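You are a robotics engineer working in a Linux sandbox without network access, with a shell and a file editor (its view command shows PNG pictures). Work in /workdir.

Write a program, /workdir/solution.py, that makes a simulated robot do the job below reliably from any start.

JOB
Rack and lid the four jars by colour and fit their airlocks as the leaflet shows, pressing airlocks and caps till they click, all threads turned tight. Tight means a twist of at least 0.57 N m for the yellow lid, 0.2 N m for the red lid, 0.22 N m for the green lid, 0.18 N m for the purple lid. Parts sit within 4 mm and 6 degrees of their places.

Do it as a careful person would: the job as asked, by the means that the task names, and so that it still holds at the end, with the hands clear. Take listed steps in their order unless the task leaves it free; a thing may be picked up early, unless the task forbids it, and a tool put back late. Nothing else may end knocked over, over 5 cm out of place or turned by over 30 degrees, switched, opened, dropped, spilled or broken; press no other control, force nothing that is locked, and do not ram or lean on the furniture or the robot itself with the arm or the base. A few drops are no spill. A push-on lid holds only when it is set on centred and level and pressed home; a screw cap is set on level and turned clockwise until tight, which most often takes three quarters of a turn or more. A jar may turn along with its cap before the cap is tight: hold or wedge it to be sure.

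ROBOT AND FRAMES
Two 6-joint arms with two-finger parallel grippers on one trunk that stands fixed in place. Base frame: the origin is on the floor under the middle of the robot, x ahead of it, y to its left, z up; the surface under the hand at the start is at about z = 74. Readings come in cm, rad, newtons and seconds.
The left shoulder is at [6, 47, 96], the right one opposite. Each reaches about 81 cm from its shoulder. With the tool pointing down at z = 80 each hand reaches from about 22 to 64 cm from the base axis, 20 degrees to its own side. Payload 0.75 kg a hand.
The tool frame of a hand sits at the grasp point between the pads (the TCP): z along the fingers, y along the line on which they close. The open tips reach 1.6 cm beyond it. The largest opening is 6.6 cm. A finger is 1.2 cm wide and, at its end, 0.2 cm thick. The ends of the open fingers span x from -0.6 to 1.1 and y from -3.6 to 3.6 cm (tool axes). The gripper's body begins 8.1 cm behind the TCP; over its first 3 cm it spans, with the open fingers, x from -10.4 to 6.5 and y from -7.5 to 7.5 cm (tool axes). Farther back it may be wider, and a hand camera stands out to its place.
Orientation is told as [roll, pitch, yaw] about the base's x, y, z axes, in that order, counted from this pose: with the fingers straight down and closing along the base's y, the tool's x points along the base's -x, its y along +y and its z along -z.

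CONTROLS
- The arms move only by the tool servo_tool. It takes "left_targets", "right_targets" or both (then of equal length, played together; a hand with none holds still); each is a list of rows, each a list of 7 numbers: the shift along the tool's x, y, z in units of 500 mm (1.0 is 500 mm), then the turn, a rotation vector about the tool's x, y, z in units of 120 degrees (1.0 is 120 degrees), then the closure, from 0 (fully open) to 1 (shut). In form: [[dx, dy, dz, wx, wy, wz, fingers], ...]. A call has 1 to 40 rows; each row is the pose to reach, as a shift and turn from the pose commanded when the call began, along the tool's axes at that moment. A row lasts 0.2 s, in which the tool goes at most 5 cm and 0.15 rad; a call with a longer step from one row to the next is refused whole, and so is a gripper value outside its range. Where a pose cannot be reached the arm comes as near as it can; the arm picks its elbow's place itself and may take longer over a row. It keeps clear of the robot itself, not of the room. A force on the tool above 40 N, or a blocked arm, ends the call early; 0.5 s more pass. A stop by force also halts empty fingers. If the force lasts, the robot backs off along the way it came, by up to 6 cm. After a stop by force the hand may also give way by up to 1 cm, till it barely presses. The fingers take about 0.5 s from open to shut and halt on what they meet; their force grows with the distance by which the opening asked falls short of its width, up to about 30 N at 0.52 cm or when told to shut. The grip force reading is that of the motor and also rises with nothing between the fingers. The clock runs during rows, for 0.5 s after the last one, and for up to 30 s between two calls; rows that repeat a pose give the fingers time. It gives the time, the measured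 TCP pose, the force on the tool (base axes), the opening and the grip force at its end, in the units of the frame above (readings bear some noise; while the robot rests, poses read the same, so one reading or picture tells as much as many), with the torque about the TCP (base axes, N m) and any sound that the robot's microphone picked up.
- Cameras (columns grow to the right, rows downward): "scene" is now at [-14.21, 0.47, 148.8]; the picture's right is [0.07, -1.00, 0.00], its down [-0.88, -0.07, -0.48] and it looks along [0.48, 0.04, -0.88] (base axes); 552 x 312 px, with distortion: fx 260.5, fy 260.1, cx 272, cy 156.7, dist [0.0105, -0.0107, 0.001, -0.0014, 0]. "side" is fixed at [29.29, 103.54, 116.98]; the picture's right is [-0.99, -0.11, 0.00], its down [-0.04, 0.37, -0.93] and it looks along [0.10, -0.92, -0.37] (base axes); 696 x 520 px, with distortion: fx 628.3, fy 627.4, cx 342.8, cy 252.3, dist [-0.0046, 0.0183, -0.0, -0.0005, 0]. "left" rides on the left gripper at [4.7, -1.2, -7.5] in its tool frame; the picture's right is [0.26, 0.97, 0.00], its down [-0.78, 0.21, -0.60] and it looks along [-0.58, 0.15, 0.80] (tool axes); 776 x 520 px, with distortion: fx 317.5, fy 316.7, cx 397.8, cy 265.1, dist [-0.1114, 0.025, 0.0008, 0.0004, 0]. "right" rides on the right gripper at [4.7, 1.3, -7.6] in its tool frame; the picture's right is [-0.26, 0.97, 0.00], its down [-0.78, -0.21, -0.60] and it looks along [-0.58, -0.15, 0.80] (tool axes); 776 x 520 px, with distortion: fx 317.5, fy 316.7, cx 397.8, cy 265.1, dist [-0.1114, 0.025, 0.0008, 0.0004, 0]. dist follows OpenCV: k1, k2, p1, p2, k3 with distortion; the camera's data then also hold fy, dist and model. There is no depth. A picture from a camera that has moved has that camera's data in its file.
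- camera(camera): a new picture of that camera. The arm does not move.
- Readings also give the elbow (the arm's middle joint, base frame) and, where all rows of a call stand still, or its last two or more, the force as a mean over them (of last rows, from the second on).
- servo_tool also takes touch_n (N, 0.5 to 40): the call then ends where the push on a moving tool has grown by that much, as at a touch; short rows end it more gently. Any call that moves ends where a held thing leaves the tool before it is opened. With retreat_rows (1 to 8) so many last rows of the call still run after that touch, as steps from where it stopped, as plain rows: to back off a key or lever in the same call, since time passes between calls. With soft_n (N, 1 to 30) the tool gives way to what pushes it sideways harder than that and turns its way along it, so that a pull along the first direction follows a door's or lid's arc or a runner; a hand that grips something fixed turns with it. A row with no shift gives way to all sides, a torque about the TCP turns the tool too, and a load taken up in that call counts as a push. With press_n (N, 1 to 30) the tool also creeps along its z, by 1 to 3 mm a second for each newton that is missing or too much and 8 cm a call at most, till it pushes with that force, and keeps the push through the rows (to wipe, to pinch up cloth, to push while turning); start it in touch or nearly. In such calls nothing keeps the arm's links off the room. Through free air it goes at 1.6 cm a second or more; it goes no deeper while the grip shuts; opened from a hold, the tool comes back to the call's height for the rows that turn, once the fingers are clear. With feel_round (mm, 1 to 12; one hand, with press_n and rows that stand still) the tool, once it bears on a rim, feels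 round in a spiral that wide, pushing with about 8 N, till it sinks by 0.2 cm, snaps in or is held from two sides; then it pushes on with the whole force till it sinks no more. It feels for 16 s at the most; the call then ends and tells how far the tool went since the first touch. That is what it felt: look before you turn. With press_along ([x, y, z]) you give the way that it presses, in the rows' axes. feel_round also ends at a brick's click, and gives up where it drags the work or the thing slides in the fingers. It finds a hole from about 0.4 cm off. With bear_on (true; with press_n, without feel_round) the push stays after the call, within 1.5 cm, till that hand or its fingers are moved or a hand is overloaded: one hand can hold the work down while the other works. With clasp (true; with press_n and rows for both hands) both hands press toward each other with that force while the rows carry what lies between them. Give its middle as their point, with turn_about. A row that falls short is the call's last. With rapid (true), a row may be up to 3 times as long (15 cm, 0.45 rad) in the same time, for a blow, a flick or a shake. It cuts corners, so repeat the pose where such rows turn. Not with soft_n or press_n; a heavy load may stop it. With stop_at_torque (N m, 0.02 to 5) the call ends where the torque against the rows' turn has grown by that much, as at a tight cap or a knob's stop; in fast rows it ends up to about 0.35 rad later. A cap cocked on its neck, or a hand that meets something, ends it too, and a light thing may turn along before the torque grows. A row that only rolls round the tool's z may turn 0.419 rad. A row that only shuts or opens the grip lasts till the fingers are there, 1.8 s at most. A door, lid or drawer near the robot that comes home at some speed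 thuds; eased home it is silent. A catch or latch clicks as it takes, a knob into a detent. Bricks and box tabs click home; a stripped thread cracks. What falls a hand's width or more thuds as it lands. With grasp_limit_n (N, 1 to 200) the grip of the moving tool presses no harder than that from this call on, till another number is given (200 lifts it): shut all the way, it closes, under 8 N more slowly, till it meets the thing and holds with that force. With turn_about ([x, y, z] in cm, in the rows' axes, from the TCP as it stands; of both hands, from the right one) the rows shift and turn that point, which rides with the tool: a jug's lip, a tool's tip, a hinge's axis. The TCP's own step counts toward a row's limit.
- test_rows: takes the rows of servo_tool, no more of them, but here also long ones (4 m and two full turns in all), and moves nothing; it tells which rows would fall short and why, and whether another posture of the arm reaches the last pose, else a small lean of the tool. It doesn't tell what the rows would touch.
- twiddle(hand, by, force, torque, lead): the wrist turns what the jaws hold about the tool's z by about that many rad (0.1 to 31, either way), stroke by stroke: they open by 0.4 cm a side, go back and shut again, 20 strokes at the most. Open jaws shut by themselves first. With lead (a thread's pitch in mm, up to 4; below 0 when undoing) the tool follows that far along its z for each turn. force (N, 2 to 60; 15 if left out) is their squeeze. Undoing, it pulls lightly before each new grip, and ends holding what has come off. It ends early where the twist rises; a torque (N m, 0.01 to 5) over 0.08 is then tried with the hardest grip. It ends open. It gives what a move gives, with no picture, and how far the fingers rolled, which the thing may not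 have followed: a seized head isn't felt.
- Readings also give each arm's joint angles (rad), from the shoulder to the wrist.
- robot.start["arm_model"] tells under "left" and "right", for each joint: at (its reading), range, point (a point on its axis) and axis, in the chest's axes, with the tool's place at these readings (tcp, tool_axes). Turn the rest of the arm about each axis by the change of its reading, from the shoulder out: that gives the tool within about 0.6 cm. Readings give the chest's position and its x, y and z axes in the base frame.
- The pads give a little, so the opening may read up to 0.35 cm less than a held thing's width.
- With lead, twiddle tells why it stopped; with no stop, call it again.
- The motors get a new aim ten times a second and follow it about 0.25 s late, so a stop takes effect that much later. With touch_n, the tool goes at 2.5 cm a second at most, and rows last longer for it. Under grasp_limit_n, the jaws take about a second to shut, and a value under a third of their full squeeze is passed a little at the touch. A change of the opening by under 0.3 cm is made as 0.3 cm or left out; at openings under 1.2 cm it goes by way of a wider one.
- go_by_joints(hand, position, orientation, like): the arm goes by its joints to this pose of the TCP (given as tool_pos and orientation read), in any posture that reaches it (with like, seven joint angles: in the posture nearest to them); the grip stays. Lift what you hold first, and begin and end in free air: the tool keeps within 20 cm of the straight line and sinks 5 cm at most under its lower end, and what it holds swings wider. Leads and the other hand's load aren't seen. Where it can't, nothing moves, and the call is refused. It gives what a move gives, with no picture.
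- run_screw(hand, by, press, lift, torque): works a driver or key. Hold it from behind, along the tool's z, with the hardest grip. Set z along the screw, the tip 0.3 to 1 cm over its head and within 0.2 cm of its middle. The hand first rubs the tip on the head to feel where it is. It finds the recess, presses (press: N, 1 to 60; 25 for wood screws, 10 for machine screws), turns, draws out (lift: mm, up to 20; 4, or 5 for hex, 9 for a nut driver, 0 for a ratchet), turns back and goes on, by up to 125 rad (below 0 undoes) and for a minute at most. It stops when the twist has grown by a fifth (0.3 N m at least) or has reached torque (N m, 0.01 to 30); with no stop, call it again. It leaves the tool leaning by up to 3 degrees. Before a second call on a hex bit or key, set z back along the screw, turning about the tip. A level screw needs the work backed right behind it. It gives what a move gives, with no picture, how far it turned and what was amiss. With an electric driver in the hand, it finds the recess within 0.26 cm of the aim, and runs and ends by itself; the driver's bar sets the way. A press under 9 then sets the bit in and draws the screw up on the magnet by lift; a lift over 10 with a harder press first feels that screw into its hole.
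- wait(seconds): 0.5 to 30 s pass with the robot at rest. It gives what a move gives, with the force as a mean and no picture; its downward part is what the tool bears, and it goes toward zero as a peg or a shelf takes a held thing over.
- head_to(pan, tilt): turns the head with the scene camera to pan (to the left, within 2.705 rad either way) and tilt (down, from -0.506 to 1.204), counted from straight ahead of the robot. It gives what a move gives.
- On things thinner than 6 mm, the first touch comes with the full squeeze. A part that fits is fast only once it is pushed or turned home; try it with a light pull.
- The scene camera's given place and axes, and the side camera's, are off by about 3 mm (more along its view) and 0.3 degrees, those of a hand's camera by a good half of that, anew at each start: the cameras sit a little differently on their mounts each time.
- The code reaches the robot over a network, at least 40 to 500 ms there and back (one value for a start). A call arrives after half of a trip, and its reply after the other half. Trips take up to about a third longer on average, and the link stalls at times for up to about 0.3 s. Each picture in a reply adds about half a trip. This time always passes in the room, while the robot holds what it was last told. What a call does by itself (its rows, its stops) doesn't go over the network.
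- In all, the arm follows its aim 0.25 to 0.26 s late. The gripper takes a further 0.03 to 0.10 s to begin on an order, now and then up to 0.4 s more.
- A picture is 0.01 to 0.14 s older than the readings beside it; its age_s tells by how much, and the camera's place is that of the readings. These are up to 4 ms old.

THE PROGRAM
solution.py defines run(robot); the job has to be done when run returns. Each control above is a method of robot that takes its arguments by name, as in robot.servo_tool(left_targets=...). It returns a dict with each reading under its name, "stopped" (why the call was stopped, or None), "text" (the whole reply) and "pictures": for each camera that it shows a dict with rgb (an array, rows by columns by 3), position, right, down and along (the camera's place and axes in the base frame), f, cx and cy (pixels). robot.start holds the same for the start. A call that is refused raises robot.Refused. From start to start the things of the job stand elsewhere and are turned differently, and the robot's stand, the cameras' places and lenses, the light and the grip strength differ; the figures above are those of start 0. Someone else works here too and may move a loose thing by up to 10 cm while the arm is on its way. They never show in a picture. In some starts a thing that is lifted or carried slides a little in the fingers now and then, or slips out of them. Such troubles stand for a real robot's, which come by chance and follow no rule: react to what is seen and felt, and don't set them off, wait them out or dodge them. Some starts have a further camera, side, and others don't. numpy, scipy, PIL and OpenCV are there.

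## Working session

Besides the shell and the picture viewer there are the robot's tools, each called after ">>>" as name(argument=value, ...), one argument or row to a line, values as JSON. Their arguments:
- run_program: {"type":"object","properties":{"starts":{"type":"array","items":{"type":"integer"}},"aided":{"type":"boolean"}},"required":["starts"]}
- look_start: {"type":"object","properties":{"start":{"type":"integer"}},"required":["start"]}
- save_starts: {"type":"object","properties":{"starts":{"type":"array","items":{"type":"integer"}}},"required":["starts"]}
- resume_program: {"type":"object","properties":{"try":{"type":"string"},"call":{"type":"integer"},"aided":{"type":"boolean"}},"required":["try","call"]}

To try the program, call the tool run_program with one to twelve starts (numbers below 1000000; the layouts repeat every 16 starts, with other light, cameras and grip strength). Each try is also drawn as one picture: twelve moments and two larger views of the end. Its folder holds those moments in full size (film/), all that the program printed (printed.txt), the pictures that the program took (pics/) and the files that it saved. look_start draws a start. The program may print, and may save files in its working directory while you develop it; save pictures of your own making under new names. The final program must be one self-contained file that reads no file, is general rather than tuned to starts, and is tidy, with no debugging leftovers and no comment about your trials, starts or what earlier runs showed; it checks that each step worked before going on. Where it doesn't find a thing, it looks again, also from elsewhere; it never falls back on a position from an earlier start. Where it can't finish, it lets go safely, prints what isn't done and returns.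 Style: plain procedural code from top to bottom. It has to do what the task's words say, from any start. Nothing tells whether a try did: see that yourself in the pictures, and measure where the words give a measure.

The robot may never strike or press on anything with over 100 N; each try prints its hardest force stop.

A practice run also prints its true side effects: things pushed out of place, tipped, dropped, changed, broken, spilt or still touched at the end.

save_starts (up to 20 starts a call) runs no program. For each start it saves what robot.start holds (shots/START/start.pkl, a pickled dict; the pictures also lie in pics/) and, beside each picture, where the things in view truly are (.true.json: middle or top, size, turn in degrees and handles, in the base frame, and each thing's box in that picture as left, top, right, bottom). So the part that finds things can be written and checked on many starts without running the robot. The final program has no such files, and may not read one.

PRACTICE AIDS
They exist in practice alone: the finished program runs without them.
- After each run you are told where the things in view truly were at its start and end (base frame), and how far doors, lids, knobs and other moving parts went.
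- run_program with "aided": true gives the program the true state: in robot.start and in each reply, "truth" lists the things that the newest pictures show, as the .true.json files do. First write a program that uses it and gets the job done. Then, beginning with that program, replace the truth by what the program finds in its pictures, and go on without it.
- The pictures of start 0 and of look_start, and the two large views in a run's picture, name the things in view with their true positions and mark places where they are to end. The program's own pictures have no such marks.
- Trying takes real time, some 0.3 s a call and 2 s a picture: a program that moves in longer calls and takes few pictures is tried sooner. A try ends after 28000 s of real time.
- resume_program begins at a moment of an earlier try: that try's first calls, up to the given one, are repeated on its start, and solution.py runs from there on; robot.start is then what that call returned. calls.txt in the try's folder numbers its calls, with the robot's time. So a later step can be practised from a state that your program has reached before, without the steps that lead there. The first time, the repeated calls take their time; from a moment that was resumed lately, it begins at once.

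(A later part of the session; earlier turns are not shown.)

```bash
cd /workdir && cat src/c_vision.py src/d_world.py
```

```text
# ---------------------------------------------------------------- pictures

def make_view(picture):
    """The picture with its lens and with its camera's frame as the robot tells it."""
    left, _, right = np.linalg.svd(np.array([picture["right"], picture["down"], picture["along"]]).T)
    rgb = cv2.GaussianBlur(np.asarray(picture["rgb"], np.float32), (0, 0), 0.7)
    lens = (picture["f"], picture.get("fy", picture["f"]), picture["cx"] - 0.5, picture["cy"] - 0.5,
            *picture.get("dist", np.zeros(5))[:4])
    return {"rgb": rgb, "lens": lens, "frame": pose(picture["position"], left @ right),
            "hidden": np.zeros(rgb.shape[:2], np.uint8)}


def project(view, points):
    """Pixels of points; points behind the camera fall far outside the picture."""
    fx, fy, cx, cy, k1, k2, p1, p2 = view["lens"]
    inner = to_inner(view["frame"], points)
    depth = np.maximum(inner[..., 2], 0.25 * norm(inner[..., :2]) + 1e-6)
    x, y = inner[..., 0] / depth, inner[..., 1] / depth
    r2 = x * x + y * y
    gain = 1 + k1 * r2 + k2 * r2 * r2
    return np.stack([fx * (x * gain + 2 * p1 * x * y + p2 * (r2 + 2 * x * x)) + cx,
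                     fy * (y * gain + 2 * p2 * x * y + p1 * (r2 + 2 * y * y)) + cy], -1)


def sight_lines(view, pixels):
    fx, fy, cx, cy = view["lens"][:4]
    flat = cv2.undistortPoints(np.asarray(pixels, float).reshape(-1, 1, 2),
                               np.array([[fx, 0, cx], [0, fy, cy], [0, 0, 1]]), np.array(view["lens"][4:]))
    lines = unit(np.c_[flat.reshape(-1, 2), np.ones(len(flat))]) @ view["frame"][:3, :3].T
    return lines.reshape(np.shape(pixels)[:-1] + (3,))


def point_at_height(view, pixels, z):
    lines, eye = sight_lines(view, pixels), view["frame"][:3, 3]
    return eye + lines * ((z - eye[2]) / np.minimum(lines[..., 2:], -1e-3))


def in_sight(view, pixels, border=3):
    height, width = view["hidden"].shape
    x, y = np.rint(np.clip(pixels, -1, 9999)).astype(int).T
    inside = (x >= border) & (x < width - border) & (y >= border) & (y < height - border)
    return (inside & (view["hidden"][np.clip(y, 0, height - 1), np.clip(x, 0, width - 1)] == 0)).T


def sample(image, pixels):
    flat = np.asarray(pixels, np.float32).reshape(len(pixels), -1, 2)
    values = cv2.remap(image, flat[..., 0], flat[..., 1], cv2.INTER_LINEAR, borderMode=cv2.BORDER_REPLICATE)
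    return values.reshape(np.shape(pixels)[:-1] + image.shape[2:])


def hide_fingers(view, tool, opening):
    blend = np.linspace(0, 1, 5)[:, None, None, None]
    for side in (-1, 1):
        for piece in FINGER:
            corners = (piece + [0, opening / 2, 0]) * [1, side, 1]
            points = (corners[:, None] * blend + corners[None] * (1 - blend)).reshape(-1, 3)
            pixels = np.clip(project(view, to_outer(tool, points)), -3000, 3000)
            cv2.fillConvexPoly(view["hidden"], cv2.convexHull(pixels.astype(np.int32)), 1)
    near = cv2.dilate(view["hidden"], np.ones((25, 25), np.uint8)) > 0
    core = cv2.erode(view["hidden"], np.ones((13, 13), np.uint8)) > 0
    black = (view["rgb"].max(2) < 75) & (np.ptp(view["rgb"], axis=2) < 28)
    view["hidden"] = cv2.dilate((core | (near & black)).astype(np.uint8), np.ones((7, 7), np.uint8))


def chroma(rgb):
    logs = np.log(rgb + 8)
    return logs[..., 0] - logs[..., 1], logs[..., 2] - logs[..., 1]


def likeness(rgb, colour):
    """How well pixels match a part's colour, from 0 to 1."""
    red, blue = chroma(rgb)
    if colour == "yellow":
        return ramp(-red - blue, 0.28, 0.44) * ramp(red, -0.05, 0.03)
    if colour == "red":
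        return ramp(red + blue, 0.1, 0.3) * ramp(-blue, -0.15, -0.05) * ramp(red, 0.2, 0.35)
    if colour == "green":
        return ramp(-red, 0.03, 0.15) * ramp(-blue, 0.08, 0.2)
    if colour == "purple":
        return ramp(red, 0.03, 0.13) * ramp(blue, 0.05, 0.2)
    if colour == "blue":
        return ramp(blue - red, 0.15, 0.35) * ramp(-red, 0.0, 0.1) * ramp(blue, -0.02, 0.06)
    grey = ramp(-np.hypot(red - 0.03, blue + 0.05), -0.3, -0.16)
    return grey * (ramp(rgb[..., 1], 60, 110) if colour == "white" else ramp(rgb[..., 1], 45, 70))


# ---------------------------------------------------------------- matching shapes to edges

def outline_of(kind, frame, eye):
    """The edge points that face the eye: position, tangent, outward direction, cue, edge number."""
    rows, eye = SHAPES[kind]["edges"], to_inner(frame, eye)
    toward = unit(eye - rows[:, :3])
    a, b = ((rows[:, i:i + 3] * toward).sum(1) + (norm(rows[:, i:i + 3]) == 0) for i in (6, 9))
    is_outline = (np.maximum(a, b) > 0.03) & (np.minimum(a, b) < 0.03)
    cue = np.where(is_outline, rows[:, 15], np.where(np.minimum(a, b) > 0.15, rows[:, 16], 0))
    outward = np.where(is_outline[:, None], rows[:, 6:9] + rows[:, 9:12], rows[:, 12:15])
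    found = [np.c_[rows[:, :6], outward, cue, rows[:, 17]][cue > 0]]
    for number, (r0, z0, r1, z1, flank_cue) in enumerate(SHAPES[kind]["flanks"]):
        cosine = (r0 + (r1 - r0) * (eye[2] - z0) / (z1 - z0)) / (norm(eye[:2]) + 1e-9)
        if abs(cosine) < 0.8:
            for side in (-1, 1):
                angle = np.arctan2(eye[1], eye[0]) + side * np.arccos(cosine)
                radial = np.array([np.cos(angle), np.sin(angle), 0])
                line = straight(radial * r0 + UP * z0, radial * r1 + UP * z1, UP, UP, radial, flank_cue, "none", 0.33)
                found.append(np.c_[line[:, :6], line[:, 12:16], np.full(len(line), 100 + number)])
    found, rotation = np.vstack(found), frame[:3, :3].T
    return np.c_[to_outer(frame, found[:, :3]), found[:, 3:6] @ rotation, found[:, 6:9] @ rotation, found[:, 9:]]


def slab_span(start, way, low, high):
    way = np.where(abs(way) < 1e-9, 1e-9, way)
    a, b = (low - start) / way, (high - start) / way
    return np.minimum(a, b), np.maximum(a, b)


def blocks_sight(kind, frame, points, eye, grow):
    """Which of the points the thing hides from the eye."""
    start = to_inner(frame, points)
    way = to_inner(frame, eye) - start
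    blocked = np.zeros(len(points), bool)
    for middle, half in SHAPES[kind]["boxes"]:
        enter, leave = slab_span(start - middle, way, -np.array(half) - grow, np.array(half) + grow)
        blocked |= np.maximum(enter.max(1), 0) < np.minimum(leave.min(1), 1)
    for radius, low, high in SHAPES[kind]["drums"]:
        enter, leave = slab_span(start[:, 2], way[:, 2], low - grow, high + grow)
        length2 = (way[:, :2] ** 2).sum(1) + 1e-9
        nearest = -(start[:, :2] * way[:, :2]).sum(1) / length2
        room = (radius + grow) ** 2 - ((start[:, :2] + nearest[:, None] * way[:, :2]) ** 2).sum(1)
        half = np.sqrt(np.maximum(room, 0) / length2)
        blocked |= np.maximum(np.maximum(enter, nearest - half), 0) < np.minimum(np.minimum(leave, nearest + half), 1)
    return blocked


def visible_edges(view, thing, scene):
    """The thing's edge points that this picture can show, with their pixels and pixel gradients."""
    eye = view["frame"][:3, 3]
    rows = outline_of(thing["kind"], thing["pose"], eye)
    whole = max(len(rows), 1)
    rows = rows[in_sight(view, project(view, rows[:, :3]))]
    line = thing["pose"][:3, 3] - eye
    reach = np.hypot(SHAPES[thing["kind"]]["radius"], SHAPES[thing["kind"]]["half"])
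    for other in scene:
        offset = other["pose"][:3, 3] - eye
        apart = norm(offset - line * np.clip(offset @ line / (line @ line), 0, 1))
        other_reach = np.hypot(SHAPES[other["kind"]]["radius"], SHAPES[other["kind"]]["half"])
        if len(rows) and other["name"] != thing["name"] and apart < reach + other_reach:
            lifted = rows[:, :3] + 0.5 * unit(eye - rows[:, :3])
            grow = -0.2 if SHAPES[other["kind"]]["boxes"] else 0.1
            rows = rows[~blocks_sight(other["kind"], other["pose"], lifted, eye, grow)]
    if len(rows) and thing["kind"] in ("airlock", "holder"):
        rows = rows[~blocks_sight(thing["kind"], thing["pose"], rows[:, :3] + 0.8 * unit(eye - rows[:, :3]), eye, -0.1)]
    pixels = project(view, rows[:, :3])
    slopes = (project(view, rows[:, None, :3] + 0.01 * np.eye(3)) - pixels[:, None]) / 0.01
    tangent, outward = (np.einsum("nk,nkp->np", rows[:, i:i + 3], slopes) for i in (3, 6))
    normal = unit(tangent[:, ::-1] * [1, -1])
    normal *= np.where((normal * outward).sum(1) < 0, -1, 1)[:, None]
    return {"points": rows[:, :3], "pixels": pixels, "normal": normal, "cue": rows[:, 9].astype(int),
            "number": rows[:, 10].astype(int), "slope": np.einsum("nkp,np->nk", slopes, normal),
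            "share": len(rows) / whole}


def cue_response(cue, colour, profile):
    """Along each profile: a strength that peaks on an edge, and how much that edge is of the sought sort."""
    inside, middle, outside = profile[:, :-6], profile[:, 3:-3], profile[:, 6:]
    if cue in ("line", "pale line"):
        weights = [-1 / 3] * 3 if cue == "line" else [0, 0, 1]
        a, m, b = inside @ weights, middle @ weights, outside @ weights
        return 2 * m - a - b, ramp((m - np.maximum(a, b)) / (abs(a + b) / 2 + 10), 0.03, 0.15)
    strength = norm(profile[:, 4:-2] - profile[:, 2:-4])
    inside, outside = profile[:, 1:-5], profile[:, 5:-1]
    sharp = ramp(strength / (middle.mean(-1) + 25), 0.03, 0.16)
    lighter = np.log((inside.mean(-1) + 8) / (outside.mean(-1) + 8))
    if cue == "darker":
        fitting = ramp(-lighter, 0.02, 0.2)
    elif cue == "brighter":
        fitting = ramp(lighter, 0.02, 0.2)
    elif cue == "greyer":
        fitting = ramp(np.subtract(*chroma(outside)) - np.subtract(*chroma(inside)), 0.03, 0.16)
        fitting *= ramp(inside[..., 1], 40, 60)
    elif cue == "hole":
        fitting = ramp(-lighter, 0.1, 0.4) * likeness(outside, colour)
    elif cue == "top":
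        fitting = likeness(inside, colour) * ramp(lighter, 0.0, 0.15)
    elif cue == "crease":
        fitting = likeness(inside, colour) * likeness(outside, colour) * ramp(abs(lighter), 0.04, 0.2)
    else:
        colour = colour if cue == "own" else cue
        fitting = likeness(inside, colour) * (1 - 0.85 * likeness(profile[:, 6:], colour))
    return strength, sharp * fitting


def search_edges(view, edges, colour, reach):
    """Adds to each edge point its likeliest matches along the normal: offsets in pixels, and scores."""
    steps = np.arange(-reach - 4, reach + 5)
    normal = edges["normal"]
    spots = edges["pixels"][:, None] + steps[:, None] * normal[:, None]
    along = (normal[:, ::-1] * [1, -1])[:, None]
    profile = sum(sample(view["rgb"], spots + k * along) for k in (-1, 0, 1)) / 3
    strength = np.zeros((len(normal), 2 * reach + 3))
    score = np.zeros_like(strength)
    for cue in np.unique(edges["cue"]):
        rows = edges["cue"] == cue
        strength[rows], score[rows] = cue_response(CUES[cue], colour, profile[rows])
    before, here, after = strength[:, :-2], strength[:, 1:-1], strength[:, 2:]
    score = score[:, 1:-1] * (here > before) * (here >= after) * in_sight(view, spots[:, 4:-4], 2)
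    offset = steps[4:-4] + np.clip(0.5 * (after - before) / np.maximum(2 * here - before - after, 1e-6), -0.5, 0.5)
    best = np.argsort(0.002 * abs(offset) * (score > 0) - score, axis=1)[:, :3]
    edges["offset"] = np.take_along_axis(offset, best, 1)
    edges["score"] = np.take_along_axis(score, best, 1)
    return edges


def pose_slopes(edges, pivot):
    """Pixels that each edge point moves along its normal for a shift, and a turn about the pivot."""
    return np.c_[edges["slope"], np.cross(edges["points"] - pivot, edges["slope"])]


def agreement(offset, score, moved, width):
    return score * np.exp(-0.5 * ((offset - moved[..., None]) / width) ** 2)


def solve_edges(slopes, offset, score, information, mean, width, noise):
    """The step that best lays the edge points on their matches, given a Gaussian belief about it.

    Matches are weighed softly within a width that shrinks. Also returns the points' weights and aims.
    """
    step = np.zeros(len(mean))
    for width in np.geomspace(width, max(0.4 * width, 0.9), 5):
        pull = agreement(offset, score, slopes @ step, width)
        total = pull.sum(1)
        aim = (pull * offset).sum(1) / (total + 1e-9)
        weight = total / (total + 0.25) / (noise ** 2 + (width - 0.9) ** 2)
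        step = np.linalg.solve(information + slopes.T @ (slopes * weight[:, None]),
                               information @ mean + slopes.T @ (weight * aim))
    return step, weight, aim


# ---------------------------------------------------------------- the belief about arms and things
# One Kalman filter holds the errors of both arms, those of the cameras, and each thing's pose
# relative to what carries it. A twist is a small motion: velocity at the origin, then turn.

OFFSETS, BASE, FLEX, PLAY, MOUNT = slice(0, 6), slice(6, 12), slice(12, 18), slice(18, 24), slice(24, 30)
ARM_SPREAD = np.r_[0.02, 0.015, 0.015, 0.06, 0.045, 0.05, [0.6] * 3, [0.004] * 3,
                   1e-5, 0.002, 0.004, 0.006, 0.015, 1e-5, [0.03] * 3, [0.002] * 3, [0.2, 0.2, 0.3], [0.004] * 3]
HEAD_SPREAD = np.r_[[0.4] * 3, [0.006] * 3]
SLOTS = {"left": slice(0, 30), "right": slice(30, 60), "scene": slice(60, 66)}
STATE_SIZE = 66 + 6 * 23
LINK_WEIGHTS = np.array([0.0, 9.0, 6.0, 4.0, 0.0, 9.0])

ROBOT = {}
ARM = {}
THINGS = {}
BELIEF = {}


def spread(sideways, vertical, tilt, spin=1e-3):
    return np.array([sideways, sideways, vertical, tilt, tilt, spin])


def begin(robot):
    start = robot.start
    ROBOT.update(robot=robot, reading=start, heard="")
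    THINGS.clear()
    BELIEF.update(errors=np.zeros(66), cov=np.diag(np.r_[ARM_SPREAD, ARM_SPREAD, HEAD_SPREAD,
                                                         np.ones(STATE_SIZE - 66)] ** 2))
    for hand in HANDS:
        ARM[hand] = {"mount": inverse(read_pose(start, hand)) @ make_view(start["pictures"][hand])["frame"],
                     "closure": 0.0, "push": np.zeros(6)}
    take_reading(start)


def take_reading(reading):
    ROBOT["reading"] = reading
    for hand in HANDS:
        ARM[hand].update(angles=read_angles(reading, hand), opening=reading[hand + "_grip_width"])
        match_angles(hand, read_pose(reading, hand))
    refresh()


def match_angles(hand, told):
    """Trims the joint angles, which are read coarsely, to the tool pose, which is read finely."""
    slopes = jacobian(hand, ARM[hand]["angles"]) * np.c_[[1, 1, 1, 20, 20, 20]]
    miss = step_between(tool_at(hand, ARM[hand]["angles"]), told) * [1, 1, 1, 20, 20, 20]
    ARM[hand]["angles"] = ARM[hand]["angles"] + np.linalg.solve(slopes.T @ slopes + np.eye(6), slopes.T @ miss)


def gravity_load(hand, angles):
    tool, points, axes = arm_chain(hand, angles)
    middles = (points + np.vstack([points[1:], points[5]])) / 2
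    return np.array([axes[j] @ np.cross(UP, LINK_WEIGHTS[j:] @ (middles[j:] - points[j])) for j in range(6)]) / 100


def base_error(hand):
    error = BELIEF["errors"][SLOTS[hand]][BASE]
    return shifted(turned_about(np.eye(4), SHOULDER[hand], error[3:]), error[:3])


def joint_error(hand, angles):
    errors = BELIEF["errors"][SLOTS[hand]]
    return errors[OFFSETS] + errors[FLEX] * gravity_load(hand, angles)


def true_angles(hand):
    return ARM[hand]["angles"] + joint_error(hand, ARM[hand]["angles"])


def carrier_pose(name):
    if name is None:
        return np.eye(4)
    return ARM[name]["tool"] if name in HANDS else carrier_pose(THINGS[name]["on"]) @ THINGS[name]["local"]


def refresh():
    for hand in HANDS:
        ARM[hand]["tool"] = nudged(base_error(hand) @ tool_at(hand, true_angles(hand)),
                                   BELIEF["errors"][SLOTS[hand]][PLAY])
    for thing in THINGS.values():
        thing["pose"] = carrier_pose(thing["name"])


def forget(slots, deviations):
    cov = BELIEF["cov"]
    cov[slots, :] = 0
    cov[:, slots] = 0
    cov[slots, slots] = np.diag(np.square(deviations))


def loosen(thing, deviations):
    BELIEF["cov"][thing["slots"], thing["slots"]] += np.diag(np.square(deviations))


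def set_thing(thing, frame, deviations, on=None):
    """Believes anew where a thing is, and what carries it."""
    thing.update(on=on, local=inverse(carrier_pose(on)) @ frame, known=True, misses=0)
    forget(thing["slots"], deviations)
    refresh()


def add_thing(name, kind, colour):
    first = 66 + 6 * len(THINGS)
    THINGS[name] = {"name": name, "kind": kind, "colour": colour, "slots": slice(first, first + 6), "on": None,
                    "local": np.eye(4), "pose": np.eye(4), "known": False, "misses": 0, "match": 0.0, "share": 0.0}
    return THINGS[name]


def known_things():
    return [thing for thing in THINGS.values() if thing["known"]]


def step_twists(axes, pivot):
    return np.block([[axes, np.cross(pivot, axes.T).T], [np.zeros((3, 3)), axes]])


def carrier_twists(name):
    """How a hand or thing moves for a change of each number in the state."""
    if name is None:
        return np.zeros((6, STATE_SIZE))
    if name not in HANDS:
        thing = THINGS[name]
        twists = carrier_twists(thing["on"])
        twists[:, thing["slots"]] = step_twists(carrier_pose(thing["on"])[:3, :3], thing["pose"][:3, 3])
        return twists
    twists = np.zeros((6, STATE_SIZE))
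    _, points, axes = arm_chain(name, true_angles(name))
    own = twists[:, SLOTS[name]]
    own[:, OFFSETS] = np.r_[np.cross(points, axes).T, axes.T]
    own[:, FLEX] = own[:, OFFSETS] * gravity_load(name, ARM[name]["angles"])
    own[:, BASE] = step_twists(np.eye(3), SHOULDER[name])
    own[:, PLAY] = step_twists(np.eye(3), ARM[name]["tool"][:3, 3])
    return twists


def place_camera(view):
    """Puts the view's camera where the belief has it, and returns its twists."""
    camera = view["camera"]
    errors = BELIEF["errors"][SLOTS[camera]]
    if camera == "scene":
        view["frame"] = nudged(view["told"], errors)
        twists = np.zeros((6, STATE_SIZE))
        twists[:, SLOTS[camera]] = step_twists(np.eye(3), view["frame"][:3, 3])
    else:
        view["frame"] = ARM[camera]["tool"] @ nudged(ARM[camera]["mount"], errors[MOUNT])
        twists = carrier_twists(camera)
        twists[:, SLOTS[camera]][:, MOUNT] = step_twists(ARM[camera]["tool"][:3, :3], view["frame"][:3, 3])
    return twists


def apply_step(step):
    BELIEF["errors"] += step[:66]
    for thing in known_things():
        thing["local"] = nudged(thing["local"], step[thing["slots"]])
    refresh()


def matched_edges(view, thing, reach):
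    edges = visible_edges(view, thing, known_things())
    return search_edges(view, edges, thing["colour"], reach) if len(edges["pixels"]) >= 6 else None


def correct_belief(view, things, reaches, keep=True):
    """Fits the whole belief to the edges of these things; with keep its doubt shrinks too."""
    root = np.linalg.cholesky(BELIEF["cov"] + 1e-12 * np.eye(STATE_SIZE))
    total, gained = np.zeros(STATE_SIZE), np.eye(STATE_SIZE)
    for reach in reaches:
        own = place_camera(view)
        found = [(thing, matched_edges(view, thing, reach)) for thing in things]
        found = [(thing, edges) for thing, edges in found if edges]
        if not found:
            break
        slopes = np.vstack([pose_slopes(edges, 0) @ ((carrier_twists(thing["name"]) - own) @ root)
                            for thing, edges in found])
        offset, score = (np.vstack([edges[key] for _, edges in found]) for key in ("offset", "score"))
        step, weight, _ = solve_edges(slopes, offset, score, np.eye(STATE_SIZE), -total, reach / 2, 1.2)
        gained = np.eye(STATE_SIZE) + slopes.T @ (slopes * weight[:, None])
        total += step
        apply_step(root @ step)
    if keep:
        cov = root @ np.linalg.solve(gained, root.T)
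        BELIEF["cov"] = (cov + cov.T) / 2
    place_camera(view)
    return root @ total


def colour_marks():
    marks = []
    for thing in known_things():
        if thing["kind"] == "rack":
            marks += [(to_outer(thing["pose"], [x + side, -3.8, 1.8]), colour)
                      for colour, x in SOCKET_X.items() for side in (-1.6, 1.6)]
        elif thing["kind"] in ("lid", "cap", "float"):
            marks.append((thing["pose"][:3, 3], thing["colour"]))
    return np.array([mark[0] for mark in marks]), np.array([mark[1] for mark in marks])


def align_roughly(view):
    """Finds a hand camera that may be many degrees off, by laying the known patches of colour on the picture."""
    twists = place_camera(view)
    points, colours = colour_marks()
    maps = {colour: (likeness(view["rgb"], colour) * (view["hidden"] == 0)).astype(np.float32)
            for colour in set(colours)}
    root = np.linalg.cholesky(twists @ BELIEF["cov"] @ twists.T)
    mean, cov, random = np.zeros(6), np.eye(6), np.random.default_rng(0)
    for blur in (9, 6, 4, 4):
        tries = random.multivariate_normal(mean, cov, 2500)
        moves = (tries @ root.T)[:, None]
        pixels = project(view, points - moves[..., :3] - np.cross(moves[..., 3:], points))
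        seen = np.zeros(pixels.shape[:2])
        for colour, colour_map in maps.items():
            seen[:, colours == colour] = sample(cv2.GaussianBlur(colour_map, (0, 0), blur), pixels[:, colours == colour])
        worth = np.where(in_sight(view, pixels), np.log(0.05 + seen), -1.0).sum(1) - 0.25 * (tries ** 2).sum(1)
        best = tries[np.argsort(-worth)[:50]]
        mean, cov = best.mean(0), 1.2 * np.cov(best.T)
    apply_step(BELIEF["cov"] @ twists.T @ np.linalg.solve(root.T, mean))
    place_camera(view)


def take_view(camera):
    view = make_view(ROBOT["robot"].camera(camera=camera)["pictures"][camera])
    view.update(camera=camera, told=view["frame"])
    if camera in HANDS:
        match_angles(camera, view["told"] @ inverse(ARM[camera]["mount"]))
        play = slice(SLOTS[camera].start + PLAY.start, SLOTS[camera].start + PLAY.stop)
        forget(play, ARM_SPREAD[PLAY])
        BELIEF["errors"][play] = 0
        refresh()
    place_camera(view)
    if camera in HANDS:
        hide_fingers(view, ARM[camera]["tool"], ARM[camera]["opening"])
    return view
```

```bash
cd /workdir && cat src/f_motion.py src/x_dev.py exp.sh dev.py; cat ex/e4.py
```

```text
# ---------------------------------------------------------------- moving
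# The joints are soft springs with friction. Their torques tell how far each lags behind its command,
# so commands are led ahead by what friction and a wanted push will take.

STIFFNESS = np.array([180.0, 143.0, 280.0, 55.0, 110.0, 30.0])
FRICTION = np.array([0.38, 2.2, 1.55, 0.11, 0.33, 0.06])
UNBORNE = np.array([0.0, 0.45, 0.15, 0.0, 0.0, 0.0])
SAG = np.array([0.0, 0.002, 0.0015, 0.008, 0.008, 0.0])
FULL_OPENING = 6.6


def goal_angles(hand, tools):
    """The true joint angles at which the hand truly has these poses."""
    return angles_for(hand, inverse(base_error(hand)) @ tools)


def push_torques(hand, angles, push):
    """push is a force (N) and a moment (N m) that the tool exerts."""
    return (push / [100, 100, 100, 1, 1, 1]) @ jacobian(hand, angles)


def motor_torques(hand):
    angles, push = ARM[hand]["angles"], ARM[hand]["push"]
    _, points, axes = arm_chain(hand, angles)
    rest = np.r_[ROBOT["reading"][hand + "_ft_force"], ROBOT["reading"][hand + "_wrist_torque"]] + push
    return push_torques(hand, angles, push) - np.cross(axes, points[4] - points) @ rest[:3] / 100 - axes @ rest[3:]


def command_for(hand, angles, torques):
    return tool_at(hand, angles + torques / STIFFNESS - SAG * gravity_load(hand, angles))


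def commands_along(hand, path, pushes):
    """Commanded poses that lead the soft arm along true joint angles while it pushes down so hard."""
    last = ARM[hand]["angles"]
    side = np.clip((motor_torques(hand) + UNBORNE) / FRICTION, -1, 1) * (not ARM[hand]["push"].any())
    commands = []
    for angles, push in zip(path, pushes):
        motor = angles - joint_error(hand, angles)
        side = np.clip(side + (motor - last) / 0.0015, -1, 1)
        torques = push_torques(hand, angles, push) if push.any() else side * FRICTION - UNBORNE
        commands.append(command_for(hand, motor, torques))
        last = motor
    ARM[hand]["push"] = pushes[-1]
    return commands


def send_rows(hand_steps, **options):
    """One servo call; steps are poses relative to the present command, for one hand or both."""
    targets = {hand + "_targets": [[float(v) for v in (*step[:3, 3] / 50, *turn_vector(step[:3, :3]) / (120 * DEG),
                                                       ARM[hand]["closure"])] for step in steps]
               for hand, steps in hand_steps.items()}
    reading = ROBOT["robot"].servo_tool(**targets, **options)
    ROBOT["heard"] += reading["text"]
    take_reading(reading)
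    return reading


def follow(paths, rest=1, push=np.zeros(6), **options):
    """Leads the hands along paths of true joint angles. False if the move was stopped."""
    count = max(len(path) for path in paths.values()) + rest
    paths = {hand: np.array(list(path) + [path[-1]] * (count - len(path))) for hand, path in paths.items()}
    for rows in np.array_split(np.arange(count), -(-count // 25)):
        steps = {}
        for hand, path in paths.items():
            start = inverse(command_for(hand, ARM[hand]["angles"], motor_torques(hand)))
            pushes = ARM[hand]["push"] + (push - ARM[hand]["push"]) * ramp(np.c_[:len(rows)], -1, min(3, len(rows) - 1))
            steps[hand] = [start @ command for command in commands_along(hand, path[rows], pushes)]
        if send_rows(steps, **options)["stopped"]:
            for hand in HANDS:
                ARM[hand]["push"] = np.zeros(6)
            return False
    return True


def line_poses(start, end, speed):
    """Poses along a straight line at about this many cm a second."""
    step = step_between(start, end)
    count = int(max(norm(step[:3]) / (0.2 * speed), norm(step[3:]) / min(0.1, 0.025 * speed))) + 1
    return np.array([nudged(start, step * (i + 1) / count) for i in range(count)])


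def go_straight(hand, goal, speed=10.0, rest=1, **options):
    return follow({hand: goal_angles(hand, line_poses(ARM[hand]["tool"], goal, speed))}, rest, **options)


def settle(hand, goal, within=0.08, tries=4):
    """Repeats small corrections till the hand rests at the goal."""
    for _ in range(tries):
        miss = step_between(ARM[hand]["tool"], goal)
        if norm(miss[:3] * [1, 1, 0.5]) < within and norm(miss[3:]) < 0.15 * within:
            break
        go_straight(hand, goal, 3.0)


def set_opening(hand, opening, **options):
    ARM[hand]["closure"] = float(np.clip(1 - opening / FULL_OPENING, 0, 1))
    return send_rows({hand: [np.eye(4)]}, **options)


def joint_path(hand, start, end, speed=17.0):
    probes = [tool_at(hand, start + (end - start) * s) for s in np.linspace(0, 1, 7)]
    steps = np.array([step_between(a, b) for a, b in zip(probes, probes[1:])])
    count = int(6 * max(norm(steps[:, :3]).max() / (0.2 * speed), norm(steps[:, 3:]).max() / 0.1)) + 1
    return [start + (end - start) * s for s in np.r_[0.3, 1:count + 1] / count]


import pickle, time, types, traceback
np.set_printoptions(precision=2, suppress=True, linewidth=190)
LOG = []
def logged(robot):
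    def slim(r):
        r = dict(r)
        r["pictures"] = {c: dict(p, rgb=cv2.imencode(".png", p["rgb"], [cv2.IMWRITE_PNG_COMPRESSION, 1])[1]) for c, p in r.get("pictures", {}).items()}
        return r
    def wrap(name):
        def call(**kw):
            r = getattr(robot, name)(**kw)
            LOG.append((name, kw, slim(r)))
            return r
        return call
    LOG.append(("start", {}, slim(robot.start)))
    return types.SimpleNamespace(start=robot.start, Refused=robot.Refused, **{n: wrap(n) for n in ("servo_tool", "camera", "head_to", "wait", "twiddle", "test_rows", "go_by_joints")})
def extra(r):
    return [l for l in r["text"].split("\n") if not l.startswith(("t:", "left_", "right_", "chest", "head pan", "left joints", "right joints"))]
def truth(name):
    return [t for t in ROBOT["reading"]["truth"] if t["name"] == name]
def say(tag, hand, name=None):
    r = ROBOT["reading"]
    print(len(LOG) - 1, tag, ARM[hand]["tool"][:3, 3], "F", r[hand + "_ft_force"], "T", r[hand + "_wrist_torque"], "w", r[hand + "_grip_width"], r[hand + "_finger_force"], r["stopped"], extra(r),
          *([(t["centre"], t["yaw"], t["tilt"]) for t in truth(name)] if name else []))
def aided_things():
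    n = 0
    for t in ROBOT["reading"]["truth"]:
        w = t["name"].split(); k = w[-1]; n += 1
        if t["tilt"]: continue
        th = add_thing("rack" if k == "rack" else w[0] + " " + k if k in ("jar", "lid") else f"{k} {n}", k, w[0])
        set_thing(th, pose(t["centre"], turn([0, 0, t["yaw"] * DEG * (k == "rack")])), spread(0.05, 0.01, 0.001, 0.01))
def down(p, yaw=0, tilt=0):
    return pose(p, turn([0, 0, yaw * DEG]) @ turn([0, -tilt * DEG, 0]) @ TOOL_DOWN)
def jgo(goals):
    return follow({h: joint_path(h, true_angles(h), goal_angles(h, g)) for h, g in goals.items()}, 2)
def dlook(h, first=False):
    v = take_view(h)
    if first: align_roughly(v)
    correct_belief(v, known_things(), (14, 8, 4, 3) if first else (8, 4, 3))
    return v
def run(robot):
    try:
        experiment(logged(robot))
    except Exception:
        print(traceback.format_exc()[-1500:])
    pickle.dump(LOG, open("log.pkl", "wb"))
import os
START = int(os.getcwd().split("start")[-1].split("_")[0]) if "start" in os.getcwd() else -1
def calib(robot):
    begin(robot); aided_things()
    dlook("left", True); dlook("right", True)
    for a, b in ((down([33, 30, 95], -70, 20), down([36, -12, 95], 70, 20)), (down([40, 38, 95], 50, 0), down([42, -15, 96], -50, 0)), (down([40, 27, 94], -10, 0), down([38, -8, 94], 10, 0))):
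        jgo({"left": a, "right": b}); dlook("left", True); dlook("right", True)
def tool_for(thing, p):
    return pose(p, turn_onto(thing["pose"][:3, 2], UP) @ thing["pose"][:3, :3]) @ inverse(thing["local"])
def cmd(h): return command_for(h, ARM[h]["angles"], motor_torques(h))
def tr(*names): return [(t["centre"], t["yaw"], t["tilt"]) for n in names for t in truth(n)]
def brief(tag, h, *names):
    r = ROBOT["reading"]
    print(len(LOG) - 1, tag, ARM[h]["tool"][:3, 3], "q6 %.2f" % ARM[h]["angles"][5], "F", r[h + "_ft_force"], "T", r[h + "_wrist_torque"], "w", r[h + "_grip_width"], [e[:60] for e in extra(r) if "so far" not in e], *tr(*names))
def fetch(h, th, g, lift):
    jgo({h: shifted(g, (max(g[2, 3] + 4, 92) - g[2, 3]) * UP)}); go_straight(h, shifted(g, 4 * UP)); p = th["pose"][:3, 3].copy(); dlook(h); g = shifted(g, th["pose"][:3, 3] - p)
    go_straight(h, shifted(g, 2.5 * UP), 4); go_straight(h, g, 4); settle(h, g, .12, 2); set_opening(h, 0); set_thing(th, th["pose"], spread(.2, .2, .05), h); brief("grip", h)
    go_straight(h, shifted(g, lift * UP), 8); dlook(h); print("local", th["local"][:3, 2:].T.ravel())
def lower(h, th, where, zs):
    for z in zs:
        go_straight(h, tool_for(th, where() + z * UP), 4 if z < 2 else 10)
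        if z > .6: dlook(h)
    print("  est", th["pose"][:3, 3], "aim", where())
#!/bin/bash
cat /workdir/src/[a-j]_*.py /workdir/src/x_dev.py $1 > /workdir/solution.py
"""offline helpers"""
import glob,pickle,sys,json,time
import numpy as np, cv2
np.set_printoptions(precision=2,suppress=True,linewidth=190)
for _f in sorted(glob.glob('/workdir/src/[a-j]_*.py')): exec(compile(open(_f).read(),_f,'exec'),globals())
def from_truth(T):
    out=[]
    for i,t in enumerate(T):
        w=t['name'].split();k=w[-1]
        R=turn([0,0,t['yaw']*DEG]) if k=='rack' else np.eye(3)
        out.append({'name':f'{k}{i}','kind':k,'colour':w[0],'pose':pose(t['centre'],R),'tilt':t['tilt']})
    return out
def draw(view,things,scene=None,sc=2,mask=True):
    im=cv2.resize(view['rgb'].astype(np.uint8),None,fx=sc,fy=sc,interpolation=cv2.INTER_CUBIC)
    if mask:
        cs,_=cv2.findContours(cv2.resize(view['hidden'],None,fx=sc,fy=sc),cv2.RETR_LIST,cv2.CHAIN_APPROX_NONE);cv2.drawContours(im,cs,-1,(90,90,255),1)
    for t in things:
        e=visible_edges(view,t,scene if scene is not None else things)
        if not len(e['pixels']): continue
        search_edges(view,e,t['colour'],3);g=agreement(e['offset'],e['score'],np.zeros(len(e['pixels'])),1.2).max(1)
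        for p,a in zip(e['pixels'],g): cv2.circle(im,tuple((((p+.5)*sc-.5)*16).astype(int)),16,(0,255,255) if a>.3 else (255,0,255),-1,cv2.LINE_AA,4)
    return im
def show(ims,cols=2,name='a'):
    h=max(i.shape[0] for i in ims);w=max(i.shape[1] for i in ims);W=np.zeros((h*((len(ims)+cols-1)//cols),w*min(cols,len(ims)),3),np.uint8)
    for k,i in enumerate(ims): W[k//cols*h:k//cols*h+i.shape[0],k%cols*w:k%cols*w+i.shape[1]]=i
    cv2.imwrite(f'/workdir/v/{name}.png',W[...,::-1])
def dn(f): return np.r_[0, 0, -f, 0, 0, 0.]
def experiment(robot):
    calib(robot); h = "left"; V = START // 16; col = "yellow" if V % 2 == 0 else "green"
    rack = THINGS["rack"]; jar = THINGS[col + " jar"]; N = col + " banded jar"; L = col + " lid"; lid = THINGS[L]; R = "jar rack"
    for k in HANDS: ARM[k]["closure"] = .9
    hook = lambda f: {"left": down(to_outer(f, [-13.5, -1.0, 2.2]), -20, 0), "right": down(to_outer(f, [13.5, -1.0, 2.2]) - [.4, .4, 0], 45, 22)}
    g = hook(rack["pose"]); jgo({k: shifted(g[k], [1, 0, 6]) for k in g})
    line = lambda g, v: follow({k: goal_angles(k, np.array([nudged(ARM[k]["tool"], step_between(ARM[k]["tool"], g[k]) * (i + 1) / v) for i in range(v)])) for k in g})
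    line({k: shifted(g[k], [1, 0, 0]) for k in g}, 6); brief("hooked", "right", R)
    goal = pose([33, 13, 75.8], turn([0, 0, -90 * DEG])); line(hook(goal), 18); brief("dragged", "right", R); brief("dragged", "left", R); robot.camera(camera="side")
    line({k: shifted(ARM[k]["tool"], [1, 0, 0]) for k in g}, 2)
    line({k: shifted(ARM[k]["tool"], [0, 0, 10]) for k in g}, 6)
    for k in HANDS: set_opening(k, 6.6)
    t = truth(R)[0]; set_thing(rack, pose(t["centre"], turn([0, 0, t["yaw"] * DEG])), spread(.1, .01, .001, .02)); dlook("left"); dlook("right")
    jgo({"right": down([30, -30, 100], 30), "left": down([35, 30, 95])})
    fetch(h, jar, down(jar["pose"][:3, 3] + [0, 0, 5.6], 0), 14)
    seat = lambda: to_outer(rack["pose"], [SOCKET_X[col], .6, 1.8 + 5.5])
    go_straight(h, tool_for(jar, seat() + 11 * UP), 15); lower(h, jar, seat, (3, 1.2, .4))
    go_straight(h, tool_for(jar, seat() - 2.6 * UP), 3); brief("in", h, N)
    set_opening(h, 6.6); set_thing(jar, pose(seat() - 2.6 * UP), spread(.1, .02, .003), "rack")
    go_straight(h, shifted(ARM[h]["tool"], 4 * UP)); dlook(h); print("jar est", jar["pose"][:3, 3], tr(N))
    fetch(h, lid, down(lid["pose"][:3, 3] + [0, 0, .8], 60), 15)
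    top = lambda: to_outer(jar["pose"], [0, 0, 5.5 + .95])
    lower(h, lid, top, (3, 1.2, .5, .1)); brief("over", h, L, N)
    go_straight(h, tool_for(lid, top() - .7 * UP), 2); brief("on", h, L, N)
    axis = top()
    def spin(by, push, **kw):
        g = tool_for(lid, np.r_[axis[:2], lid["pose"][2, 3]]); n = int(abs(by) / .12) + 1
        follow({h: goal_angles(h, np.array([turned_about(g, axis, [0, 0, -by * (i + 1) / n]) for i in range(n)]))}, 2, dn(push), **kw)
    def regrip(q6):
        spin(0, 0); set_opening(h, 6.2); spin(q6 - ARM[h]["angles"][5], 0); settle(h, tool_for(lid, np.r_[axis[:2], 85.8]), .15, 2); set_opening(h, 0); brief("shut", h, L, N)
    spin(0, 8); brief("push", h, L, N)
    spin(2.2, 12); brief("turn", h, L, N); spin(2.2, 12); brief("turn", h, L, N); regrip(-2.4)
    spin(2.4, 12); brief("turn", h, L, N); spin(2.4, 20); brief("turn", h, L, N)
    if V < 3:
        regrip(ARM[h]["angles"][0] - .4)
        lean = -rack["pose"][:3, 0]; about = np.cross(UP, lean); pivot = seat() - 6.8 * UP
        go_straight(h, turned_about(tool_for(lid, np.r_[seat()[:2], 85.9]), pivot, about * 5.5 * DEG), 2, push=dn(3)); brief("leant", h, L, N, R)
        for gain in (.6, 1.0, 1.4, 1.8):
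            w = np.r_[lean * 4 * gain - 8 * UP, about * .6 * gain] if V < 2 else np.r_[lean * (5 + 5 * gain) - 22 * UP, 0, 0, 0]
            for k in range(4):
                g = ARM[h]["tool"]; by = .12 * (k > 0)
                follow({h: goal_angles(h, np.array([turned_about(g, lid["pose"][:3, 3], g[:3, 2] * by * (i + 1) / 3) for i in range(3)]))}, 2, w)
                brief("wedge %.1f t6 %.2f" % (gain, motor_torques(h)[5]), h, L, N, R)
            robot.camera(camera="side")
        go_straight(h, tool_for(lid, np.r_[seat()[:2], 85.7]), 2, push=dn(3)); spin(0, 0)
    spin(0, 0); set_opening(h, 6.6); set_thing(lid, pose(np.r_[seat()[:2], 85.7]), spread(.15, .05, .003), "rack"); set_thing(jar, pose(np.r_[seat()[:2], 80.5]), spread(.15, .05, .003), "rack"); loosen(rack, spread(.3, 0, 0, .02))
    go_straight(h, shifted(ARM[h]["tool"], 6 * UP)); brief("up", h, L, N, R); dlook(h)
    if V < 3: return
    jgo({h: down([35, 45, 102])}); h = "right"
    near = lambda kind, p: min((t for t in known_things() if t["kind"] == kind), key=lambda t: norm(t["pose"][:2, 3] - p))
    air = near("airlock", [48, -12]); A = "clear airlock"
    def fit(th, name, g, where, depth, pushes):
        fetch(h, th, g, 8); go_straight(h, shifted(ARM[h]["tool"], (where()[2] + 4 - th["pose"][2, 3]) * UP))
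        lower(h, th, where, (3, 1.2, .7, .15)); brief("over", h, name, L); take_view(h); robot.camera(camera="side")
        for d in depth: go_straight(h, tool_for(th, where() - d * UP), 2); brief("down %.1f" % d, h, name, L)
        for f in pushes: go_straight(h, tool_for(th, np.r_[where()[:2], th["pose"][2, 3]]), 2, 4, push=dn(f)); brief("push %d" % f, h, name, L)
        take_view(h); set_opening(h, 6.0); set_thing(th, th["pose"], spread(.2, .3, .02), "rack"); go_straight(h, shifted(ARM[h]["tool"], 5 * UP), 5); dlook(h); brief("up", h, name, L); robot.camera(camera="side"); print(th["pose"][:3, 2:].T)
    fit(air, A, down(air["pose"][:3, 3] + [0, 0, 3], 45, 30), lambda: to_outer(lid["pose"], [0, 0, .95 + 4.5]), (.6, 1.2, 1.8), (5, 10, 15, 20, 25, 0))
    fl = near("float", [27, -10]); fit(fl, "blue float", down(fl["pose"][:3, 3] + [-.35, -.35, 1.9], 45, 30), lambda: to_outer(air["pose"], [0, 0, 4.5 + 1.7]), (.6, 1.2, 1.6), ())
    cap = near("cap", [34, -12]); fit(cap, "white dust cap", down(cap["pose"][:3, 3] + [-.35, -.35, 1.1], 45, 30), lambda: to_outer(air["pose"], [0, 0, 4.5 + .6]), (.4, .7), (5, 10, 15, 20, 25, 0))
```

```bash
cd /workdir && cat ex/e5.py; ls runs; ls v | head -50; cat t12.py mont.py lst.py
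```

```text
def dn(f): return np.r_[0, 0, -f, 0, 0, 0.]
def experiment(robot):
    calib(robot); h = "left"; V = START // 16; col = "yellow" if V < 4 else "red"
    rack = THINGS["rack"]; jar = THINGS[col + " jar"]; N = col + " banded jar"; L = col + " lid"; lid = THINGS[L]; R = "jar rack"
    jgo({"right": down([30, -30, 100], 30)})
    fetch(h, jar, down(jar["pose"][:3, 3] + [0, 0, 5.6], 0), 14)
    seat = lambda: to_outer(rack["pose"], [SOCKET_X[col], .6, 1.8 + 5.5])
    go_straight(h, tool_for(jar, seat() + 11 * UP), 15); lower(h, jar, seat, (3, 1.2, .4))
    go_straight(h, tool_for(jar, seat() - 2.6 * UP), 3); brief("in", h, N)
    set_opening(h, 6.6); set_thing(jar, pose(seat() - 2.6 * UP), spread(.1, .02, .003), "rack")
    go_straight(h, shifted(ARM[h]["tool"], 4 * UP)); dlook(h)
    fetch(h, lid, down(lid["pose"][:3, 3] + [0, 0, .9], 60 if V < 4 else 0), 15)
    top = lambda: to_outer(jar["pose"], [0, 0, 5.5 + .95])
    lower(h, lid, top, (3, 1.2, .5, .1))
    go_straight(h, tool_for(lid, top() - .7 * UP), 2); brief("on", h, L, N)
    axis = top()
    def spin(by, push, **kw):
        g = tool_for(lid, np.r_[axis[:2], lid["pose"][2, 3]]); n = int(abs(by) / .12) + 1
        follow({h: goal_angles(h, np.array([turned_about(g, axis, [0, 0, -by * (i + 1) / n]) for i in range(n)]))}, 2, dn(push), **kw)
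    def regrip(q6):
        spin(0, 1); set_opening(h, 6.2); spin(q6 - ARM[h]["angles"][5], 0); t = truth(L)[0]["centre"]; axis[:] = t
        settle(h, tool_for(lid, axis - .4 * UP), .15, 3); set_opening(h, 0); brief("shut", h, L, N)
    spin(0, 8); spin(2.6 - ARM[h]["angles"][5], 12); regrip(-2.6); spin(5.2, 14); brief("turn", h, L, N)
    if V >= 4: regrip(-1); spin(1.5, 14); brief("turn", h, L, N)
    for tilt, P, F, M in [[(0, 20, 0, 0), (0, 32, 0, 0), (0, 30, 9, -.6)], [(4, 32, 0, .4), (4, 32, 4, 0)], [(8, 32, 2, 0), (8, 20, 2, 0)], [(12, 30, 1, 0), (12, 20, 2, .3)], [(5, 25, 3, 0), (10, 32, 3, .3)]][V]:
        regrip(ARM[h]["angles"][0] - .3)
        lean = -rack["pose"][:3, 0]; about = np.cross(UP, lean); pivot = axis - 8.1 * UP
        go_straight(h, shifted(turned_about(ARM[h]["tool"], pivot, about * tilt * DEG), .04 * tilt * UP), 2, push=dn(2))
        w = np.r_[lean * F - P * UP, about * M]; g = ARM[h]["tool"]; q = goal_angles(h, g)
        follow({h: [q] * 4}, 2, w); brief("pressed %s" % ((tilt, P, F, M),), h, L, N, R)
        for tq in (.25, .35, .45, .55, .65, .75, .9, 1.1):
            q[5] = true_angles(h)[5]; a = q[5]
            ok = not follow({h: [q + [0, 0, 0, 0, 0, .02 * (i + 1)] for i in range(16)]}, 0, w, stop_at_torque=tq)
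            brief("  %.2f %s %.2f" % (tq, ok, true_angles(h)[5] - a), h, L, N, R)
            if not ok: break
            q[5] = true_angles(h)[5]; follow({h: [q] * 4}, 1, w)
        robot.camera(camera="side")
        follow({h: [true_angles(h)] * 3}, 1, dn(3)); spin(0, 3)
    set_opening(h, 6.6); go_straight(h, shifted(ARM[h]["tool"], 6 * UP)); brief("up", h, L, N, R)
    print("." * 3000)
002_start0
003_start0
004_start0
004_start7
004_start9
005_start0
006_start0
007_start0
007_start16
007_start48
008_start0
008_start16
008_start32
008_start48
009_start0
009_start16
009_start32
009_start48
009_start64
a.png
b.png
lag.pkl
poses.pkl
scenes0.png
scenes1.png
from dev import *
ims=[]
for s in range(16):
    st=pickle.load(open(f'shots/{s}/start.pkl','rb')); v=make_view(st['pictures']['scene']); rgb=np.asarray(st['pictures']['scene']['rgb'],np.float32)
    k=3.7
    X,Y=np.meshgrid(np.arange(75,18,-1/k),np.arange(75,-55,-1/k),indexing='ij')
    im=sample(rgb,project(v,np.stack([X,Y,X*0+76],-1))).astype(np.uint8).copy()
    for h in HANDS: cv2.circle(im,(int((75-SHOULDER[h][1])*k),int((75-6)*k)),int(57*k),(0,255,255),1)
    cv2.putText(im,str(s),(2,14),0,.5,(255,255,0),1)
    ims.append(im)
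show(ims,3)
#!/usr/bin/env python3
"""mont.py out cols scale file[:x0,y0,x1,y1] ..."""
import sys
from PIL import Image, ImageDraw
out,cols,sc=sys.argv[1],int(sys.argv[2]),float(sys.argv[3])
ims=[]
for f in sys.argv[4:]:
    n,_,c=f.partition(':')
    im=Image.open(n).convert('RGB')
    if c: im=im.crop(tuple(map(int,c.split(','))))
    im=im.resize((int(im.size[0]*sc),int(im.size[1]*sc)),Image.LANCZOS)
    d=ImageDraw.Draw(im); t=n.split('/')[-1][:-4]; d.rectangle((0,0,6*len(t)+4,12),fill=(0,0,0)); d.text((2,0),t,fill=(255,255,0))
    ims.append(im)
w=max(i.size[0] for i in ims);h=max(i.size[1] for i in ims)
W=Image.new('RGB',(w*min(cols,len(ims)),h*((len(ims)+cols-1)//cols)))
for k,i in enumerate(ims): W.paste(i,((k%cols)*w,(k//cols)*h))
W.save('/workdir/v/'+out+'.png')
import json,glob,sys,pickle
for s in map(int,sys.argv[1:]):
    T={}
    for f in glob.glob(f'shots/{s}/pics/*.true.json'):
        for t in json.load(open(f))['things']:
            T[(t['name'],tuple(t['centre']))]=t
    st=pickle.load(open(f'shots/{s}/start.pkl','rb'))
    print('== start',s,list(st['pictures']),st['left_tool_pos'],st['right_tool_pos'],st['chest position'],st['chest axes'][0],st['head pan, tilt'],st['arm_model']['left']['point'][1], st['pictures']['scene']['position'],[ (c,p['f'],p['rgb'].shape) for c,p in st['pictures'].items()])
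    for k in sorted(T):
        t=T[k]; print('  ',t['name'],t['centre'],t['size'],t['yaw'],t['tilt'],t['foot_top_z'],{a:b for a,b in t.items() if a not in('name','centre','size','yaw','tilt','foot_top_z','box')} or '')
```

View /workdir/start0/pics/000_scene.png

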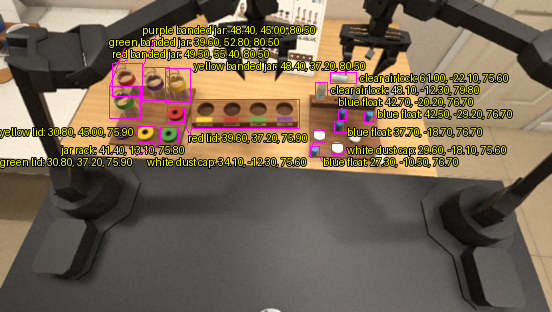

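View /workdir/start0/pics/000_side.png

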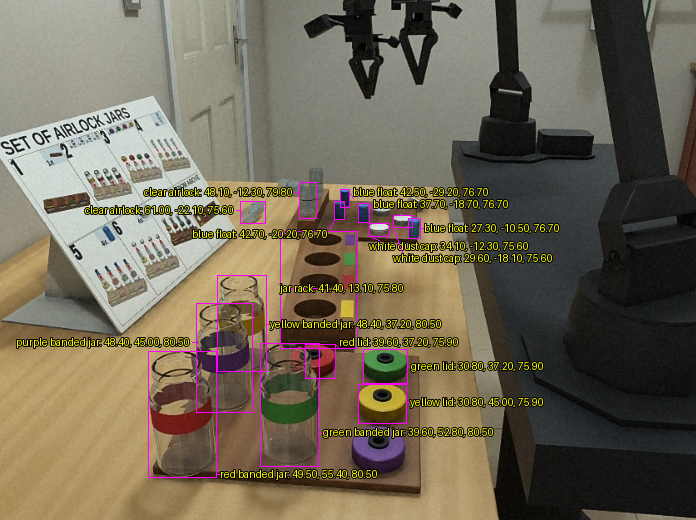

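```bash
cd /workdir && python3 t12.py && python3 - <<'E'
from PIL import Image
im=Image.open('/workdir/v/a.png');print(im.size)
E
```

```text
(1446, 1266)
```

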